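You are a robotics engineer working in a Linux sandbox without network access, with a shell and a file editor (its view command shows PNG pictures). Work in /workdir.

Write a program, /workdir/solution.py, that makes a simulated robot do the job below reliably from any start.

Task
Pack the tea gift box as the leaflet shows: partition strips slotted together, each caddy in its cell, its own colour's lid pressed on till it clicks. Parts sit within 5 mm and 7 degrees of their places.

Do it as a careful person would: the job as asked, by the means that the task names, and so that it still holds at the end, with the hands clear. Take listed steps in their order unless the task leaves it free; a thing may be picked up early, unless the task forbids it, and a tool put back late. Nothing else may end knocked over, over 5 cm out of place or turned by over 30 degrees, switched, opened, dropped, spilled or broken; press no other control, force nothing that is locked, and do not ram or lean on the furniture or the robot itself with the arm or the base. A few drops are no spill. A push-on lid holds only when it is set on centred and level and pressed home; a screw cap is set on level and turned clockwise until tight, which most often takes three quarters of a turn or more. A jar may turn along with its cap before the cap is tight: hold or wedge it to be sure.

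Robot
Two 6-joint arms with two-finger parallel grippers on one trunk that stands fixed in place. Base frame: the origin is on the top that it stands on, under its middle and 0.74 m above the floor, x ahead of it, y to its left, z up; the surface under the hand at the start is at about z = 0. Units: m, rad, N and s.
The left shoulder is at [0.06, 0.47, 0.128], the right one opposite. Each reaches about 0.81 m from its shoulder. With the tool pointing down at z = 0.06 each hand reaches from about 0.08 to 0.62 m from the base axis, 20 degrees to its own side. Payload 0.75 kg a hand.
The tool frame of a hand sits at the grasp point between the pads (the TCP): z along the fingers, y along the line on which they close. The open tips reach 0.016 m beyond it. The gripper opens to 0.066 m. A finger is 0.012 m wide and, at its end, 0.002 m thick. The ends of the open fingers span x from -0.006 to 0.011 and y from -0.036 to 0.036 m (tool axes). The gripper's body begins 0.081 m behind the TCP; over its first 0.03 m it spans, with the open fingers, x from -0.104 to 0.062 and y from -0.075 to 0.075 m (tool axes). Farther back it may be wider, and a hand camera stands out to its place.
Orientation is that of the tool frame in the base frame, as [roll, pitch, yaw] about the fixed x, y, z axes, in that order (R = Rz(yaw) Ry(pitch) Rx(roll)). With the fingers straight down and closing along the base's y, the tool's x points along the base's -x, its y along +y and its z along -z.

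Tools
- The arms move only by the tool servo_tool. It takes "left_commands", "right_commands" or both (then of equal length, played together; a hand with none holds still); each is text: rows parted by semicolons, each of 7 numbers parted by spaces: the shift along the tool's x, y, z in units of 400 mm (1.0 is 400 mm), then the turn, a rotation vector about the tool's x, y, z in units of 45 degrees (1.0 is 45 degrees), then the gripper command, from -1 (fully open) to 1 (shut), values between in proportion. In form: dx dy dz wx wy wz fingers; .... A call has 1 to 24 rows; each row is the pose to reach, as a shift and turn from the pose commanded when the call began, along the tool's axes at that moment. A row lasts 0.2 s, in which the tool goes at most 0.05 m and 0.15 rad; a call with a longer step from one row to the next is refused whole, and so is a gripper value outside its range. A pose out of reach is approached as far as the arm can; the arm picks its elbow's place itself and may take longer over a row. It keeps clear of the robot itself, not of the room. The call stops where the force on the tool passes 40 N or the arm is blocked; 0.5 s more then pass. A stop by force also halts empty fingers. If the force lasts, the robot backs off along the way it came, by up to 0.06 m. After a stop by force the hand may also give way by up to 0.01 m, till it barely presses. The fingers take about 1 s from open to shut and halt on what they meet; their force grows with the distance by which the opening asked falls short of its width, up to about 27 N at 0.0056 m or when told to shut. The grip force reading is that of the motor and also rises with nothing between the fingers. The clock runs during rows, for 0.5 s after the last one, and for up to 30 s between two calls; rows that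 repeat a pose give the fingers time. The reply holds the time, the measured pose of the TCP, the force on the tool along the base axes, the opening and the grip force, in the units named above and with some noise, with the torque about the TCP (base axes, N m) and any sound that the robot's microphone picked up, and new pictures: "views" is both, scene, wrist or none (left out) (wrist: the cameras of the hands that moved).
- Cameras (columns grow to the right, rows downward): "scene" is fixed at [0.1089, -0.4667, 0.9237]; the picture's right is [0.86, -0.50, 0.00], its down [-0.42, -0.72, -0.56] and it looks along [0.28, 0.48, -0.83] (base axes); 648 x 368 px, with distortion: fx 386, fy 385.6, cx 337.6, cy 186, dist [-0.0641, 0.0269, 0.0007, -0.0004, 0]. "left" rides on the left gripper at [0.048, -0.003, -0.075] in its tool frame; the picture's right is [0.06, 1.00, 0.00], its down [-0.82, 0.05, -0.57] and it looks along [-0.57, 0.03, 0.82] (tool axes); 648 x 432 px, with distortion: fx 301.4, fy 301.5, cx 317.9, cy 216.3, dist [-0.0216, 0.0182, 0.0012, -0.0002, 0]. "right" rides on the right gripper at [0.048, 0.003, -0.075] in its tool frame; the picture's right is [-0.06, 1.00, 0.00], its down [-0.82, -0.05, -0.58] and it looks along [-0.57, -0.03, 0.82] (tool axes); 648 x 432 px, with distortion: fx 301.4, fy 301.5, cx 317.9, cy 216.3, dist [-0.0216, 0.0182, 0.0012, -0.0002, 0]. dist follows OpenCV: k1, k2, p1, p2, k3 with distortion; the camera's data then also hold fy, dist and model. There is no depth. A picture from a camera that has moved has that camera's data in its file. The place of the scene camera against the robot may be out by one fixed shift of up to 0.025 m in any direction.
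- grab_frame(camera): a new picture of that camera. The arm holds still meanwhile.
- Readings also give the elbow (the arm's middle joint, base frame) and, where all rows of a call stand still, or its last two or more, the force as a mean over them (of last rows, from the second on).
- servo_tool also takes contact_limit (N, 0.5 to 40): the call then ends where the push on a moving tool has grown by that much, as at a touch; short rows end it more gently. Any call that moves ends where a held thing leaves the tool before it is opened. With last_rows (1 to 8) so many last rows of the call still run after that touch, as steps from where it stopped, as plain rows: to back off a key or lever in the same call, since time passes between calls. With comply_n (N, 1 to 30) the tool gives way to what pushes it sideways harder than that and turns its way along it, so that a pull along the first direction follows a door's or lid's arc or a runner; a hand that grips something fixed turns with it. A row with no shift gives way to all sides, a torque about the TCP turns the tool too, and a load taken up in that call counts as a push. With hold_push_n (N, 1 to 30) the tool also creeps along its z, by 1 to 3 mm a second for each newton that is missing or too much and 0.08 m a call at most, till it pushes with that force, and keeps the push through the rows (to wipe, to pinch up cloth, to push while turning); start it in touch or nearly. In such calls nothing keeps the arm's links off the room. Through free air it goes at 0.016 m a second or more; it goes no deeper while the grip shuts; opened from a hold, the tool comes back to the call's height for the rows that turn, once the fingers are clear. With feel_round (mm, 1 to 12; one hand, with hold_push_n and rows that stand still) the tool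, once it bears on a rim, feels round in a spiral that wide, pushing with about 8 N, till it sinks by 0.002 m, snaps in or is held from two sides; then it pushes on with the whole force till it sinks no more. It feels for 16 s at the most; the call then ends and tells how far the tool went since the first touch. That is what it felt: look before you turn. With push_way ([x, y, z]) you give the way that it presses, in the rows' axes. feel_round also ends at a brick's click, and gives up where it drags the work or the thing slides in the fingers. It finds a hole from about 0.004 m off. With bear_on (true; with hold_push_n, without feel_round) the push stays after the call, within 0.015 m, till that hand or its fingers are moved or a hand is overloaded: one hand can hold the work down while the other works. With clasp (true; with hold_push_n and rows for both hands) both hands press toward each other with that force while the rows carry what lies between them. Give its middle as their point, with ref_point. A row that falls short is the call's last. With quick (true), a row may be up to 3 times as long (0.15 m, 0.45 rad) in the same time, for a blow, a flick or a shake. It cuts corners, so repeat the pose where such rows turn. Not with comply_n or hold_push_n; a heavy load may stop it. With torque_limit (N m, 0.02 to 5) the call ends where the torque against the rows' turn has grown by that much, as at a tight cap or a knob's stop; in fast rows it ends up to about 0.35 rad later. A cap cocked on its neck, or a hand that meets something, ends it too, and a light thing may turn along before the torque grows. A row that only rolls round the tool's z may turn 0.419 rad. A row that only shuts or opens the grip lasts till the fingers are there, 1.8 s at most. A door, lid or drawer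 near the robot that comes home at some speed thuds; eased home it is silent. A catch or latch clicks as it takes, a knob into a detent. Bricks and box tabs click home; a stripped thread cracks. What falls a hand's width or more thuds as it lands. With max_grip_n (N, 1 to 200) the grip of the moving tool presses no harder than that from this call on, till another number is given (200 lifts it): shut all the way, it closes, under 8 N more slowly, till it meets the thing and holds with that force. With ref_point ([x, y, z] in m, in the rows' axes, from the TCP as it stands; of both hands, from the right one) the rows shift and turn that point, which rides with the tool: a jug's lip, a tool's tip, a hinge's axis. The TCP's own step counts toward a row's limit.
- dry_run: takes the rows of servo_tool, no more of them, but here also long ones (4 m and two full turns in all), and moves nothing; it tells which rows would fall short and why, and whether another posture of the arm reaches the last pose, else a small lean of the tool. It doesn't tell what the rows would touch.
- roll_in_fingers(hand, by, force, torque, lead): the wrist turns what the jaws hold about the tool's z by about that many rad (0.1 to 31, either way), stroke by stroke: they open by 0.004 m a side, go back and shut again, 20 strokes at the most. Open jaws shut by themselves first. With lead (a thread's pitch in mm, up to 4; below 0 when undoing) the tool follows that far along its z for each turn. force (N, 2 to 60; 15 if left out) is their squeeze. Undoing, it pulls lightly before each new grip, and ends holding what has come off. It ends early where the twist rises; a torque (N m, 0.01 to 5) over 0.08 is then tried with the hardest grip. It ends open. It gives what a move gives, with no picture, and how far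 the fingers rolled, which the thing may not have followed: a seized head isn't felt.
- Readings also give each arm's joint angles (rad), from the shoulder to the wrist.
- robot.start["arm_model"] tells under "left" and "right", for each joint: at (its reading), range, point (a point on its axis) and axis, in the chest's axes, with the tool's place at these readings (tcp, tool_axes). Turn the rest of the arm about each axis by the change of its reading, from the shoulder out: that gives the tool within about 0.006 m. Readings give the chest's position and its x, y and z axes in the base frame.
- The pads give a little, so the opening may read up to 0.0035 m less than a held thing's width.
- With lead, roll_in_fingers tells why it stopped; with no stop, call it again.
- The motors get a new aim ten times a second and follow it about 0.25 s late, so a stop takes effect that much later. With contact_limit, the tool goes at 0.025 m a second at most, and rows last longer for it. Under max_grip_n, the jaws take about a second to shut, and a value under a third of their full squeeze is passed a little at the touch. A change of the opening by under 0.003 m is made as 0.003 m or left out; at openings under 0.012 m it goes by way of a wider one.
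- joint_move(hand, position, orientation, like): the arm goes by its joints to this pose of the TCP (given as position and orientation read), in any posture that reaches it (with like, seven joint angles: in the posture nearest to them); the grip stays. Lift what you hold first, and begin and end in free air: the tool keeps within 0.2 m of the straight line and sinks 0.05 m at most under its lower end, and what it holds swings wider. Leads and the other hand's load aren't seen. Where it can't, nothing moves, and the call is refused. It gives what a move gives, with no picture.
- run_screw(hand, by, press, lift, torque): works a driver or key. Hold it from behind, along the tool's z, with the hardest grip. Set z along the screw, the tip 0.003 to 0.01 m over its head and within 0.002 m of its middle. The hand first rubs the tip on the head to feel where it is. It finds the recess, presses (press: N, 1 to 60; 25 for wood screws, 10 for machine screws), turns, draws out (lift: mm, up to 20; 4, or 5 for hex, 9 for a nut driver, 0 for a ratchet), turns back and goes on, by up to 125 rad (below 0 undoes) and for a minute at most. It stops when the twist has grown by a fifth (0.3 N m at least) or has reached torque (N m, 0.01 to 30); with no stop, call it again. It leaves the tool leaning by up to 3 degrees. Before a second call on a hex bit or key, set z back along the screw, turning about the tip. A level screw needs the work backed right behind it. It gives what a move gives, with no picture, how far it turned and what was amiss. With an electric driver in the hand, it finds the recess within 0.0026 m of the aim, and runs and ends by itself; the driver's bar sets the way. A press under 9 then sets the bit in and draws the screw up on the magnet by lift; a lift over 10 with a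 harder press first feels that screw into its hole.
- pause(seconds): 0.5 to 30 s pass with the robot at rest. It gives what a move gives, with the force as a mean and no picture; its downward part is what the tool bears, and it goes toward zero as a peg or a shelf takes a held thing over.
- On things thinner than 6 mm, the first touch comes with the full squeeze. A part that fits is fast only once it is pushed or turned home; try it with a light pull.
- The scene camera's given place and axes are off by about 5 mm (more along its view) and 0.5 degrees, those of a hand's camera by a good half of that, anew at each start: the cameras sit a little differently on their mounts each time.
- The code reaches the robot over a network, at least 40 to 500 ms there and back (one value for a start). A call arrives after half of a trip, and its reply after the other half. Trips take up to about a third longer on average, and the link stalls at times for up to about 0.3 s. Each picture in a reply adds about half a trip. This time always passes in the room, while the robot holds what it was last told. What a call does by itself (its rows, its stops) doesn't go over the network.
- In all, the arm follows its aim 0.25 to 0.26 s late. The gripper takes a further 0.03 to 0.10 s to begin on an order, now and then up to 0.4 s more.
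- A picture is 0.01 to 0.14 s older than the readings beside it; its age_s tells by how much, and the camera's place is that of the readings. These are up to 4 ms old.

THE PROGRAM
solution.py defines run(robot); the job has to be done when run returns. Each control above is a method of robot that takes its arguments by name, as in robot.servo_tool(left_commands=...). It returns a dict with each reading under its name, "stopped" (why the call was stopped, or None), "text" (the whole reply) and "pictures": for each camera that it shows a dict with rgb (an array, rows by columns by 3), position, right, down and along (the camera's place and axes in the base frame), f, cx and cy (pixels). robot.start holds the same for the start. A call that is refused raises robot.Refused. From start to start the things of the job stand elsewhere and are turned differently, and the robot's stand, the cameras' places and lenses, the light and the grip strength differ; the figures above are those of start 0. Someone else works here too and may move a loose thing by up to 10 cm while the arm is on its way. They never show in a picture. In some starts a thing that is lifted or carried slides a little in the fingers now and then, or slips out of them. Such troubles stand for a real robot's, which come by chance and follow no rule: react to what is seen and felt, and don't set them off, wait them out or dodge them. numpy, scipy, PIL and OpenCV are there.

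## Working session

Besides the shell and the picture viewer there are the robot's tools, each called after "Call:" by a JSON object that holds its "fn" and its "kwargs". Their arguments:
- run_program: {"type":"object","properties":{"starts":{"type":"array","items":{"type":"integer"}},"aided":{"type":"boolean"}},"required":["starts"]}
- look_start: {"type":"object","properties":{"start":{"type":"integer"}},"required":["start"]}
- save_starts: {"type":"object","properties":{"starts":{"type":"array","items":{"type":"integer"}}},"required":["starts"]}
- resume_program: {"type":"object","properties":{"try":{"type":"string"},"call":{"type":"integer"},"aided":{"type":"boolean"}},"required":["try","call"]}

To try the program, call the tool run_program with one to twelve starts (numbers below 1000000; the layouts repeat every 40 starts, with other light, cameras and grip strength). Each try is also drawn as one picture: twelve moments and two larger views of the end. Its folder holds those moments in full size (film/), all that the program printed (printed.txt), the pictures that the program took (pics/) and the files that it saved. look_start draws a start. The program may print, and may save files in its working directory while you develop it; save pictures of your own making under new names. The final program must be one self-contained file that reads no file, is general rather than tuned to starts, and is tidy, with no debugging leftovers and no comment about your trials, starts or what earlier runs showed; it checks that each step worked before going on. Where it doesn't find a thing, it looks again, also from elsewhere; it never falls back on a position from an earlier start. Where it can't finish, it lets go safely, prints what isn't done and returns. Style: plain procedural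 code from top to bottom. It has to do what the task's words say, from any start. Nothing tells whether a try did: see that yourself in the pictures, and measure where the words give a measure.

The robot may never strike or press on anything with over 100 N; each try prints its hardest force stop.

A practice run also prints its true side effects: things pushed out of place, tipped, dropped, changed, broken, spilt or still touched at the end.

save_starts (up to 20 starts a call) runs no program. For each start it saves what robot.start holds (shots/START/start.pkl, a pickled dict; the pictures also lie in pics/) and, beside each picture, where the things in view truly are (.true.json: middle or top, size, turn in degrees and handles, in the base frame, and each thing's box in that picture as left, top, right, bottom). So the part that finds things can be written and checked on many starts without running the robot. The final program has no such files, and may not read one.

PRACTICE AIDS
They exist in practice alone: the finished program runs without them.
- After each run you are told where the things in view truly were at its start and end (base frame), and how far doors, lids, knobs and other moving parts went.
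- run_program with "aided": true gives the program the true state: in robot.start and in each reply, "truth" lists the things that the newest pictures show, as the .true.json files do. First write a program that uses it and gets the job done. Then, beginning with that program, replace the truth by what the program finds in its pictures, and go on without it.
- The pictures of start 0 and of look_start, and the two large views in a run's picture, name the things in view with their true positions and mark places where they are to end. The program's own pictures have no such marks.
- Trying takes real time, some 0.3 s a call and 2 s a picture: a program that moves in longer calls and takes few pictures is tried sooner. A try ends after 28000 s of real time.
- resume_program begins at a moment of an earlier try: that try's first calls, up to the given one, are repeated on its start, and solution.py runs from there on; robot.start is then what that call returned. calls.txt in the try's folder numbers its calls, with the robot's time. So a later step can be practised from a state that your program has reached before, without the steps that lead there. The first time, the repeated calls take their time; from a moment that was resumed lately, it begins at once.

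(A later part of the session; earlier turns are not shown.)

```bash
cd /workdir/dev; ls; wc -l s/*.py; cat s/10_head.py; cat s/50_move.py
```

```text
__pycache__
ba.py
build.py
cam.py
cfg.json
core.py
errm.py
fing.py
fing2.py
kin.py
mont.py
mosaic.py
mv.py
pics.py
rec.py
s
summ.py
t_cal.py
t_cov.py
t_dim.py
t_hold.py
t_lag.py
t_leaf.py
t_load.py
t_plan.py
t_search.py
t_stiff.py
viz.py
x_dev.py
x_move.py
x_press.py
x_survey.py
   81 s/10_head.py
  103 s/20_geom.py
  150 s/30_edges.py
  186 s/40_calib.py
  129 s/50_move.py
  253 s/60_things.py
  134 s/70_plan.py
  354 s/80_work.py
 1390 total
"""Pack the tea gift box: partition strips, then each row of caddies and their lids.

The arms' readings are off by degrees, so each arm first learns its errors from what its hand camera sees
of the box and the mat. All planning is done in the table frame: its origin lies on the table under the
middle of the box as it was found, x points to the leaflet, y to the left and z up. Poses are 4 x 4 matrices.
"""
from functools import partial
from types import SimpleNamespace as Record

import cv2
import numpy as np
from numpy.linalg import inv, norm
from scipy.optimize import linear_sum_assignment
from scipy.spatial.transform import Rotation

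X, Y, Z = np.eye(3)
MM = 0.001
DEG = np.pi / 180

# The kit.
MAT_LOW, MAT_HIGH = np.array([-0.183, -0.38, 0.0]), np.array([0.127, 0.38, 0.008])
MAT_TOP = MAT_HIGH[2]
BOX = np.array([0.0555, 0.1134, 0.0427])         # half depth, half length, height of the rim
WALL, LINER, LINER_TOP, FLOOR = 0.0027, 0.0045, 0.0414, 0.0124
PITCH = 0.0546                                   # from cell to cell
HALF = {"long strip": np.array([0.002, 0.109, 0.023]), "short strip": np.array([0.002, 0.0515, 0.023]),
        "caddy": np.array([0.023, 0.023, 0.035]), "lid": np.array([0.0235, 0.0235, 0.008])}
NECK_RADIUS, NECK_HEIGHT, SEAL_RADIUS = 0.020, 0.010, 0.0169
HOLDERS = {"long strip": [0.097], "short strip": [-0.090, -0.128, -0.166]}
LID_SEAT = 0.032                                 # from a caddy's middle to that of its lid
LEAFLET_FOOT, LEAFLET_SLOPE, LEAFLET_SIZE = 0.1376, 0.572, (0.42, 0.31)
PLAN_PITCH, PLAN_OFFSET = 0.0335, -0.101         # the leaflet's view from above, and its place from the middle
PAINT = {"red": (160, 44, 42), "orange": (205, 115, 48), "yellow": (195, 168, 36), "green": (55, 125, 56),
         "white": (200, 200, 196), "blue": (48, 86, 170), "purple": (108, 66, 148), "black": (50, 50, 51)}
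MAT_PAINT = np.array([78, 89, 96])

# The robot.
SHOULDER = {"left": np.array([0.06, 0.47, 0.128]), "right": np.array([0.06, -0.47, 0.128])}
UPPER_ARM, FOREARM, HAND = np.array([0.05955, 0.0, 0.3]), 0.3, 0.1997
JOINT_LOW = np.array([-3.0, -1.75, 0.30, -3.0, 0.15, -3.0])
JOINT_HIGH = np.array([3.0, 1.18, 2.95, 3.0, 2.15, 3.0])
FULL_OPENING, TIP = 0.066, 0.0173
PAD = np.array([0.0035, 0.0, TIP - 0.008])       # the middle of the pads, in the tool frame
FRICTION_LAG = np.array([2.0, 10.0, 8.0, 2.5, 4.0, 3.5]) * MM      # rad by which a joint trails its aim
STIFFNESS = np.array([43, 265, 227, 78, 37, 10])                   # N m per rad
# Spread of an arm's unknown errors: joint zeros, sag under gravity, shoulder's place, hand's pose.
ERROR_SPREAD = np.r_[np.array([3, 1.5, 1.5, 4, 3, 4, 2, 2, 1, 2, 1, 1, 1]) * DEG, 0.03, 0.03, 0.003,
                     np.full(3, 1 * MM), np.full(3, 0.4 * DEG)]
POSE_SPREAD = np.r_[np.full(3, 0.5 * MM), np.full(3, 0.12 * DEG)]  # what these errors leave unexplained

# Where the left hand takes its pictures (base frame: x, y, z, heading, lean); the right hand's are mirrored.
BOX_STANDS = [(0.33, 0.05, 0.19, 0, -5), (0.21, 0.03, 0.17, 0, 10), (0.36, 0.04, 0.15, -40, 25), (0.38, 0.13, 0.17, -80, 15)]
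TABLE_STANDS = [(0.50, 0.40, 0.27, -90, -20), (0.40, 0.45, 0.27, -135, -20), (0.35, 0.40, 0.27, 0, -20),
                (0.45, 0.29, 0.22, 0, -8), (0.35, 0.20, 0.27, 0, -20), (0.28, 0.30, 0.27, 0, -20),
                (0.20, 0.25, 0.27, -135, -20), (0.10, 0.25, 0.27, -90, -20), (0.12, 0.25, 0.27, -45, -20)]
REST_STAND = (0.24, 0.33, 0.22, -38, 0)

# Ways to hold a part: the lean of the fingers (degrees), and how far ahead of and above its middle the pads lie (mm).
GRASPS = {"long strip": [(lean, ahead, 17) for lean in (0, 15, 25) for ahead in (-27, 27)],
          "short strip": [(lean, ahead, 17) for lean in (0, 15, 25) for ahead in (-23, 23)],
          "caddy": [(0, 0, 23), (10, 0, 23), (20, 0, 23.5), (28, 0, 24), (50, 0, 10), (60, 0, 10), (70, 0, 10),
                    (90, 0, 0), (110, 0, 0)],
          "lid": [(0, 0, 3), (10, 0, 3.8), (20, 0, 4.3), (28, 0, 4.5)]}
SPREAD_FINGERS = {"long strip": 0.022, "short strip": 0.022, "caddy": 0.062, "lid": 0.062}
ENTRY = {"long strip": 0.030, "short strip": 0.046, "caddy": 0.046, "lid": 0.011}    # first touch, above the place
CARRY_HEIGHT = 0.10                              # of the underside of a part
VIEW_HEIGHT = 0.085                              # of the hand over its grasp, to look at a part

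# Colour contrasts across an edge, from outside to inside.
REDDER, WARMER, BRIGHTER = np.array([0.7, -0.7, 0]), np.array([0.7, 0, -0.7]), np.full(3, 0.58)
ANY = np.zeros(3)


class Trouble(Exception):
    """Something went wrong that another try may mend."""


class Hopeless(Exception):
    """A step cannot be finished."""


# ---------------------------------------------------------------- moving

def make_arm(robot, name):
    errors = np.r_[np.zeros(13), SHOULDER[name] - 0.375 * X, np.zeros(6)]
    arm = Record(robot=robot, name=name, side=1 if name == "left" else -1, errors=errors, first_errors=errors.copy(),
                 spread=np.diag(ERROR_SPREAD ** 2), sightings={}, gains=np.ones(3), reply=robot.start, fingers=-1.0, held=None, heard="",
                 trim=np.zeros(6), bias=np.zeros(6), way=np.zeros(6), command=None, adrift=True)
    arm.aim = inverse(read_pose(arm, arm.reply))
    return arm


def tool_pose(arm):
    return true_pose(arm.errors, inverse(read_pose(arm, arm.reply)))


def opening(arm):
    return arm.reply[arm.name + "_gripper_width"]


def push(arm):
    """The force with which the tool bears down."""
    return arm.reply[arm.name + "_contact_force"][2]


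def droop(arm, q):
    """What a joint's aim needs on top to hold the arm up against gravity."""
    upper, fore = np.sin(q[..., 1:2] + 0.2), np.sin(q[..., 1:2] + q[..., 2:3])
    return arm.trim - (upper * [0, 14, 0, 0, 0, 0] + fore * [0, 11, 6, 0, 2, 0]) * MM


def reset_command(arm):
    """Rows count from the commanded pose, which a stop leaves unknown: command it outright, in free air."""
    if arm.adrift:
        pose = forward(arm.aim + droop(arm, arm.aim))
        arm.reply = arm.robot.joint_move(hand=arm.name, position=(pose[:3, 3] + SHOULDER[arm.name]).tolist(),
                                         orientation=Rotation.from_matrix(pose[:3, :3]).as_euler("xyz").tolist())
        arm.command, arm.adrift = pose, False


def play(arm, aims, lags, look=False, **options):
    """Send the joints through these angles, leading each by its lag. Gives False where the arm was stopped."""
    poses = forward(aims + lags + droop(arm, aims))
    for first in range(0, len(poses), 24):
        part = poses[first:first + 24]
        steps = (gap(part, arm.command).reshape(-1, 2, 3) @ arm.command[:3, :3]) / [[0.4], [45 * DEG]]
        rows = ";".join(" ".join(f"{value:.6f}" for value in [*step.ravel(), arm.fingers]) for step in steps)
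        views = "wrist" if look and first + 24 >= len(poses) else "none"
        arm.reply = arm.robot.servo_tool(**{arm.name + "_commands": rows}, views=views, **options)
        arm.heard += str(arm.reply.get("heard", ""))
        if arm.reply["stopped"] or any("out of reach" in key for key in arm.reply):
            now, path = read_pose(arm, arm.reply), np.r_[arm.command[None], part]
            path = np.concatenate([[nudged(a, gap(b, a) * t) for t in np.arange(10) / 10] for a, b in zip(path, path[1:])])
            arm.command = path[np.argmin(norm(gap(path, now) * [1, 1, 1, 0.1, 0.1, 0.1], axis=1))]
            arm.aim, arm.way, arm.adrift = inverse(now), np.zeros(6), True
            note("STOP", arm.reply["stopped"], [key for key in arm.reply if "reach" in key])
            check_load(arm)
            return False
        arm.command, arm.aim = part[-1], aims[first + len(part) - 1]
        check_load(arm)
    return True


def check_load(arm):
    if arm.held and opening(arm) < HALF[arm.held.kind][0] * 0.8:
        arm.held.pose, arm.held.last_seen, arm.held = None, (tool_pose(arm) @ arm.grip)[:3, 3], None
        raise Trouble("it slipped out of the fingers")


def between(arm, start, goal, step):
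    """Tool poses from start to goal on a straight line, turning the way that the wrist allows."""
    ends = []
    for pose in (start, goal):
        heading, pitch, roll = Rotation.from_matrix(pose[:3, :3] @ np.diag([-1.0, 1, -1])).as_euler("ZYX")
        outward = bearing(arm, pose[:3, 3])
        ends.append(np.r_[pose[:3, 3], outward + wrapped(heading - outward), -pitch, roll])
    change = ends[1] - ends[0]
    count = int(max(norm(change[:3]) / step, norm(change[3:]) / min(0.11, 4 * step))) + 1
    path = ends[0] + np.arange(1, count + 1)[:, None] / count * change
    return pointing(path[:, :3], *path[:, 3:].T)


def bearing(arm, place):
    """The direction from the arm's shoulder to a place."""
    x, y, _ = place - arm.errors[13:16]
    return np.arctan2(y, x)


def wrapped(angle):
    return (angle + np.pi) % (2 * np.pi) - np.pi


def move(arm, *goals, step=0.03, **options):
    """Move the tool through these poses; each joint's aim leads by its friction in the way it is going."""
    poses = [true_pose(arm.errors, arm.aim)]
    for goal in goals:
        poses.extend(between(arm, poses[-1], goal, step))
    aims = joints_for(arm, np.array(poses[1:] + poses[-1:]))
    lags, mark = [], arm.aim
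    for aim in aims:
        going = np.abs(aim - mark) > 1.5 * MM
        arm.way, mark = np.where(going, np.sign(aim - mark), arm.way), np.where(going, aim, mark)
        lags.append(arm.way * FRICTION_LAG)
    return play(arm, aims, np.array(lags), **options)


def settle(arm, goal, tolerance=0.6 * MM, tries=4):
    """Bring the tool exactly to a pose near by: a fading shake frees the joints from their friction."""
    shake = np.array([1.6, -1.4, -1.3, 1.1, 1.0, -0.8, -0.7, 0.5, 0.4, -0.2, 0, 0])[:, None] * FRICTION_LAG * 1.3
    aim = joints_for(arm, goal)
    for _ in range(tries):
        play(arm, np.tile(aim, (len(shake), 1)), shake)
        arm.way = np.zeros(6)
        miss = gap(goal, tool_pose(arm))
        arm.trim = arm.trim + 0.7 * np.clip(aim - inverse(read_pose(arm, arm.reply)), -0.02, 0.02)
        if norm(miss[:3] * [1, 1, 0.4]) < tolerance and norm(miss[3:]) < 0.4 * DEG:
            break


def spread_fingers(arm, width):
    """Let the fingers go to a width along with the next move. A width of zero grips."""
    arm.fingers = float(np.clip(1 - 2 * width / FULL_OPENING, -1, 1))


def set_fingers(arm, width):
    """Open or shut the fingers with the arm at rest."""
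    spread_fingers(arm, width)
    play(arm, np.tile(arm.aim, (3, 1)), np.tile(arm.way * FRICTION_LAG, (3, 1)))
```

```bash
cd /workdir/dev; cat s/80_work.py
```

```text
# ---------------------------------------------------------------- looking

def stand_pose(arm, stand):
    x, y, z, heading, lean = stand
    return pointing(np.array([x, arm.side * y, z]) - SHOULDER[arm.name] + arm.errors[13:16], arm.side * heading * DEG, lean * DEG)


def look(world, arm):
    """Take in the hand's newest picture: where its load sits in the fingers, and where the hand really is."""
    if arm.name not in (arm.reply.get("pictures") or {}):
        arm.reply = arm.robot.grab_frame(camera=arm.name)
    view = make_view(arm, arm.reply)
    place_view(arm, view)
    if arm.held:
        find_grip(arm, view)
    view.registered = register(arm, view, world.box, solids(world, arm.held))
    arm.bias = gap(view.camera @ inv(arm.mount), true_pose(arm.errors, view.q))
    if view.registered and norm(view.camera[:2, 3] - world.box[:2, 3]) < 0.2:
        track_box(world, view, solids(world, arm.held))
    return view


def track_box(world, view, hiders):
    """The box stands loose on the mat: follow it, and with it what it holds."""
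    fit = align([view], box_outline, world.box, loosely([MM, MM, 0.01 * MM], [1e-4, 1e-4, 0.4 * DEG]), (5, 3, 2), hiders)
    note("box", fit.count, fit.share, gap(fit.pose, np.eye(4))[[0, 1, 5]] / [MM, MM, DEG])
    if fit.count > 30 and fit.share > 0.5:
        for thing in world.things:
            if thing.done:
                thing.pose = fit.pose @ inv(world.box) @ thing.pose
        world.box = fit.pose


def find_grip(arm, view):
    """Fit the held part's pose in the tool frame, and mask the part out of the view."""
    thing, grip, pads = arm.held, arm.grip, frame(PAD)
    own = Record(**{**vars(view), "camera": arm.mount})
    if not thing.kind.endswith("strip"):
        fit = align([own], lambda eye: seen_from(inv(pads) @ grip, partial(outline_of, thing), eye),
                    pads, loosely([3 * MM, 0.5 * MM, 3 * MM], [0.7 * DEG, 5 * DEG, 0.7 * DEG]), (20, 12, 8, 4, 3, 2))
        arm.grip = fit.pose @ inv(pads) @ grip
        note("grip", fit.count, fit.share, gap(arm.grip, grip) / [MM, MM, MM, DEG, DEG, DEG])
    points = apply(arm.grip, part_points(thing))
    pixels, depth = project(own, points)
    mask = np.zeros(view.free.shape, np.uint8)
    cv2.fillConvexPoly(mask, cv2.convexHull(np.int32(pixels[depth > 0.02])), 1)
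    view.free = view.free & (cv2.dilate(mask, np.ones((13, 13), np.uint8)) == 0)


def survey(world):
    """Calibrate both arms, read the leaflet and find all parts."""
    for arm in world.arms:
        reset_command(arm)
        move(arm, stand_pose(arm, REST_STAND))
    seen = []
    for arm in world.arms:
        views = []
        for stand in BOX_STANDS + TABLE_STANDS:
            move(arm, stand_pose(arm, stand), step=0.04, look=True)
            views.append(make_view(arm, arm.reply))
        move(arm, stand_pose(arm, REST_STAND))
        find_mount(arm, views[:len(BOX_STANDS)])
        place_view(arm, views[0])
        box = find_box(views[0])
        if box is None:
            raise Hopeless("the box was not found")
        centre_on(arm, box)
        for view in views + views:
            register(arm, view, world.box, solids(world))
        balance(arm, views)
        seen += views
    left, right = (arm.errors[13:16] * [1, 1, 0] for arm in world.arms)
    world.layout, sure, leaflet = read_leaflet(seen)
    world.fixed += [leaflet, (frame(left), np.array([0.1, 0.1, 0.02]), True), (frame(right), np.array([0.1, 0.1, 0.02]), True),
                    (frame((left + right) / 2 - SHOULDER["left"][0] * X), np.array([0.05, 0.05, 0.6]), True)]
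    for thing in world.things:
        if thing.pose is not None:
            fit = align(seen, lambda eye: outline_of(thing, eye), thing.pose,
                        loosely([MM, 3 * MM, 0.2 * MM], [0.1 * DEG, 0.5 * DEG, 0.5 * DEG]), (6, 4, 3, 2), solids(world, thing))
            note(thing.kind, fit.count, fit.share, gap(fit.pose, thing.pose) / [MM, MM, MM, DEG, DEG, DEG])
            thing.pose = fit.pose
    locate([thing for thing in world.things if thing.pose is None], seen, solids(world))
    note("found", [(t.kind[0] + t.colour, round(float(t.score), 2) if t.pose is not None else None) for t in world.things[4:]])


def review(world, things, views):
    """Bring resting parts' poses up to date where the views show them; a part that has gone gets None."""
    for thing in things:
        fit = refine(thing, thing.pose, views, solids(world, thing), (9, 6, 4, 3, 2))
        if fit.score > 0.4 and norm(gap(fit.pose, thing.pose)[:3]) > 3 * MM:
            note("moved", thing.kind, thing.colour, fit.score, gap(fit.pose, thing.pose) / [MM, MM, MM, DEG, DEG, DEG])
            thing.pose = fit.pose
        elif fit.score < 0.15 and fit.count > 45 and paint_match(thing, thing.pose[None], views, solids(world, thing))[1] > 0.7:
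            note("gone", thing.kind, thing.colour, fit.score, fit.count)
            thing.pose, thing.last_seen = None, thing.pose[:3, 3]


def loose_parts(world):
    return [thing for thing in world.things if thing.pose is not None and not thing.done and not thing.kind.endswith("strip")]


def search_for(world, thing):
    """Look for a part, first around where it was last seen, then over the whole table."""
    if thing.kind.endswith("strip"):
        raise Hopeless("it has fallen")
    views = []
    for arm in sorted(world.arms, key=lambda arm: norm(arm.errors[13:16] - thing.last_seen)):
        spread_fingers(arm, FULL_OPENING)
        stands = [stand_pose(arm, stand) for stand in BOX_STANDS + TABLE_STANDS]
        stands.sort(key=lambda pose: norm((pose[:3, 3] + pose[:3, 2] * pose[2, 3] - thing.last_seen)[:2]))
        for count, stand in enumerate(stands, 1):
            travel(world, arm, stand, look=True)
            views.append(look(world, arm))
            if count in (4, 8, len(stands)):
                review(world, loose_parts(world), views)
                missing = [other for other in world.things if other.pose is None]
                locate(missing, views, solids(world))
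                note("search", [(t.kind, t.colour, (t.score, t.pose[:3, 3] / MM, t.pose[:3, 2]) if t.pose is not None else None) for t in missing])
                if thing.pose is not None and (thing.score > 0.5 or count > 4):
                    return
                thing.pose = None
    raise Trouble("it was not found")


# ---------------------------------------------------------------- handling

def travel(world, arm, goal, **options):
    """Take an arm through free air to a pose, after parking the other one."""
    for other in world.arms:
        rest = stand_pose(other, REST_STAND)
        if other is not arm and norm(gap(rest, tool_pose(other))[:3]) > 0.02:
            reset_command(other)
            move(other, *plan_route(world, other, rest))
    reset_command(arm)
    if not move(arm, *plan_route(world, arm, goal), step=0.025 if arm.held else 0.035, **options):
        raise Trouble("the arm was stopped on its way")


def rise(arm, height, step=0.01, **options):
    move(arm, raised(true_pose(arm.errors, arm.aim), height), step=step, **options)


def aimed(arm, pose):
    """The pose to ask for, given how far the hand was last seen to be from where it was thought to be."""
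    return nudged(pose, -arm.bias)


def descend(arm, goal, entry=None):
    """Go down to a pose, by way of a stop just past the height at which something may be in the way.

    Gives how far above the pose the tool has stayed.
    """
    lead = 0.0
    for height in [entry - 5 * MM, 0.0] if entry and entry > 8 * MM else [0.0]:
        for _ in range(3):
            free = move(arm, raised(goal, height - lead), step=0.006)
            short = tool_pose(arm)[2, 3] - goal[2, 3] - height
            if short < 1.2 * MM or not free or push(arm) > 11:
                break
            lead += min(short, 3 * MM)
        if short > 3 * MM:
            break
    note("down", gap(goal, tool_pose(arm)) / [MM, MM, MM, DEG, DEG, DEG], push(arm), lead / MM)
    return short + height


def sight(world, arm, thing):
    """Look at a resting part and bring its pose up to date. Gives the view."""
    view = look(world, arm)
    if thing.kind.endswith("strip"):
        return view
    fit = refine(thing, thing.pose, [view], solids(world, thing), (14, 9, 6, 4, 3, 2))
    note("sight", view.registered, arm.bias[:3] / MM, fit.count, fit.score, gap(fit.pose, thing.pose) / [MM, MM, MM, DEG, DEG, DEG])
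    if fit.score < 0.25:
        thing.pose, thing.last_seen = None, thing.pose[:3, 3]
        raise Trouble("it is not where it was")
    thing.pose = fit.pose
    return view


def pick(world, arm, thing, grasp, wary):
    """Take a part and lift it."""
    planned = thing.pose
    spread_fingers(arm, SPREAD_FINGERS[thing.kind] if thing.kind.endswith("strip") else FULL_OPENING)
    travel(world, arm, viewpoint(thing.pose @ grasp, VIEW_HEIGHT), look=True)
    view = sight(world, arm, thing)
    near = [other for other in loose_parts(world) if other is not thing and norm(gap(other.pose, planned)[:3]) < 0.11]
    review(world, near if wary else [], [view])
    if any(other.pose is None for other in near) or norm(gap(thing.pose, planned) * [1, 1, 1, 0.04, 0.04, 0]) > 0.007:
        raise Trouble("something has been moved")
    spread_fingers(arm, SPREAD_FINGERS[thing.kind])
    above = apply(thing.pose, part_points(thing))[:, 2].max() + 0.010 - (thing.pose @ grasp @ frame(TIP * Z))[2, 3]
    move(arm, aimed(arm, raised(thing.pose @ grasp, above)), step=0.02, look=True)
    sight(world, arm, thing)
    settle(arm, aimed(arm, raised(thing.pose @ grasp, above)))
    if descend(arm, aimed(arm, thing.pose @ grasp), above - 0.010) > 4 * MM:
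        raise Trouble("the fingers met something")
    set_fingers(arm, 0)
    note("width", opening(arm), arm.reply[arm.name + "_gripper_force"])
    if abs(opening(arm) + MM - 2 * HALF[thing.kind][0]) > min(4 * MM, HALF[thing.kind][0]):
        raise Trouble("the fingers missed it")
    arm.held, arm.grip = thing, inv(nudged(tool_pose(arm), arm.bias)) @ thing.pose
    rise(arm, headroom(thing, thing.pose), 0.012)


def seat_of(world, thing):
    """The pose at which a part belongs; a lid belongs on its caddy, wherever in its cell that stands."""
    seat = world.box @ thing.place
    if thing.kind == "lid":
        seat[:2, 3] = part(world, "caddy", thing.colour).pose[:2, 3]
    return seat


def put(world, arm, goal, final=False):
    """Set the held part down at a pose. Its final pose goes along with the box."""
    thing, entry = arm.held, ENTRY[arm.held.kind] if final else 0.0
    spin = inv(seat_of(world, thing)) @ goal if final else None
    travel(world, arm, raised(goal @ inv(arm.grip), headroom(thing, goal)))
    for _ in range(3):
        move(arm, aimed(arm, raised(goal, entry + 0.010) @ inv(arm.grip)), step=0.015, look=True)
        view = look(world, arm)
        note("put", view.registered, arm.bias / [MM, MM, MM, DEG, DEG, DEG])
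        if final and thing.kind == "lid":
            caddy = part(world, "caddy", thing.colour)
            fit = refine(caddy, caddy.pose, [view], solids(world, caddy, thing))
            note("caddy", fit.count, fit.share, gap(fit.pose, caddy.pose) / [MM, MM, MM, DEG, DEG, DEG])
            if fit.count > 15 and fit.share > 0.7:
                caddy.pose = fit.pose
        goal = seat_of(world, thing) @ spin if final else goal
        settle(arm, aimed(arm, raised(goal, entry + 0.007) @ inv(arm.grip)))
        short = descend(arm, aimed(arm, goal @ inv(arm.grip)), entry)
        if short < 4 * MM or not final:
            break
        note("JAM", short / MM)
        move(arm, aimed(arm, raised(goal, entry + 0.012) @ inv(arm.grip)), step=0.01)
        reset_command(arm)
    else:
        raise Trouble("it does not go in")
    let_go(world, arm)
    thing.pose = goal
    spread_fingers(arm, FULL_OPENING)
    reset_command(arm)
    move(arm, viewpoint(goal @ inv(arm.grip), VIEW_HEIGHT), step=0.02, look=True)
    sight(world, arm, thing)


def press(world, arm, lid):
    """Bear down on a lid with the fingertips, ever harder till it clicks."""
    turn = tool_pose(arm)[:3, :3]
    touch = aimed(arm, frame(lid.pose[:3, 3] + HALF["lid"][2] * Z - turn @ [0.006, 0, TIP], turn))
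    spread_fingers(arm, 0.014)
    move(arm, raised(touch, 0.015), step=0.02)
    descend(arm, touch)
    reach = gap(forward(arm.aim + 1e-5 * np.eye(6)), forward(arm.aim))[:, 2] / 1e-5
    arm.heard, loads = "", [0]
    for load in range(8, 70, 4):
        lags = -np.linspace(loads[-1], load, 3)[1:, None] * reach / STIFFNESS + arm.way * FRICTION_LAG
        free = play(arm, np.tile(arm.aim, (2, 1)), lags)
        loads.append(load)
        slid = gap(touch, tool_pose(arm))
        note("press", load, push(arm), slid / [MM, MM, MM, DEG, DEG, DEG], arm.heard)
        if not free or "snap" in arm.heard or push(arm) > 33 or norm(slid[:3]) > 0.01:
            break
    if not arm.adrift:
        play(arm, np.tile(arm.aim, (4, 1)), -np.linspace(loads[-1], 0, 5)[1:, None] * reach / STIFFNESS)
    rise(arm, 0.02)
    spread_fingers(arm, FULL_OPENING)
    reset_command(arm)
    move(arm, viewpoint(touch, VIEW_HEIGHT - 0.012), step=0.02, look=True)
    sight(world, arm, lid)
    return "snap" in arm.heard


def let_go(world, arm):
    """Open the fingers a little and draw them up."""
    thing, arm.held = arm.held, None
    thing.pose = nudged(tool_pose(arm), arm.bias) @ arm.grip
    set_fingers(arm, 2 * HALF[thing.kind][0] + 0.010)
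    rise(arm, 0.03, 0.008)


def clear_hands(world, source):
    """After trouble: take a part that is still held back to where it came from, and lift the hands clear."""
    for arm in world.arms:
        if arm.held:
            rise(arm, headroom(arm.held, tool_pose(arm) @ arm.grip))
            put(world, arm, source)
        elif tool_pose(arm)[2, 3] < 0.12:
            set_fingers(arm, max(opening(arm), 0.012) + 0.008)
            rise(arm, 0.13 - tool_pose(arm)[2, 3])


def in_place(world, thing):
    miss = gap(seat_of(world, thing), thing.pose)
    return norm(miss[:3]) < 0.0045 and thing.pose[2, 2] > np.cos(5 * DEG)


def bring(world, thing):
    """Bring a part to its place, by way of other places where one hand cannot do it in one go."""
    troubles, source = 0, None
    for _ in range(10):
        try:
            for other in world.things:
                if other.pose is None and (other is thing or other.searches < 2):
                    other.searches += 1
                    search_for(world, other)
            source = thing.pose
            arm, grasp, stop, final = plan_move(world, thing, seat_of(world, thing))
            note("plan", thing.kind, thing.colour, arm.name, final, describe(thing.pose @ grasp), describe(stop @ grasp))
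            pick(world, arm, thing, grasp, wary=troubles == 0)
            put(world, arm, stop, final)
            if final and not in_place(world, thing):
                raise Trouble("it does not sit right")
            if final and thing.kind == "lid" and not press(world, arm, thing):
                raise Trouble("it does not click")
            if final:
                thing.done = True
                return
        except Trouble as trouble:
            print(f"{thing.colour} {thing.kind}: {trouble}")
            note("TROUBLE", trouble)
            troubles += 1
            clear_hands(world, source)
            if troubles > 3:
                break
    raise Hopeless("too many tries")


def make_world(robot):
    strips = [(kind, "card", frame([x, 0, MAT_TOP + HALF[kind][2]])) for kind in HOLDERS for x in HOLDERS[kind]]
    rounds = [(kind, colour, None) for kind in ("caddy", "lid") for colour in PAINT]
    things = [Record(kind=kind, colour=colour, pose=pose, last_seen=np.zeros(3), searches=0, done=False)
              for kind, colour, pose in strips + rounds]
    return Record(arms=[make_arm(robot, name) for name in SHOULDER], things=things, fixed=holder_blocks(), box=np.eye(4))


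def part(world, kind, colour):
    return next(thing for thing in world.things if (thing.kind, thing.colour) == (kind, colour))


def steps_of(world):
    """The parts in the order of the leaflet's steps; each is given its place in the box."""
    height = FLOOR + HALF["long strip"][2]
    places = [frame(height * Z)] + [frame([0, y * PITCH, height], about(2, 90 * DEG)) for y in (0, 1, -1)]
    steps = [thing for thing in world.things if thing.kind.endswith("strip")]
    for x, colours in ((PITCH / 2, world.layout[:4]), (-PITCH / 2, world.layout[4:])):
        for kind, above in (("caddy", 0), ("lid", LID_SEAT)):
            steps += [part(world, kind, colour) for colour in colours]
            places += [frame([x, (1.5 - k) * PITCH, FLOOR + HALF["caddy"][2] + above]) for k in range(4)]
    for thing, place in zip(steps, places):
        thing.place = place
    return steps
```

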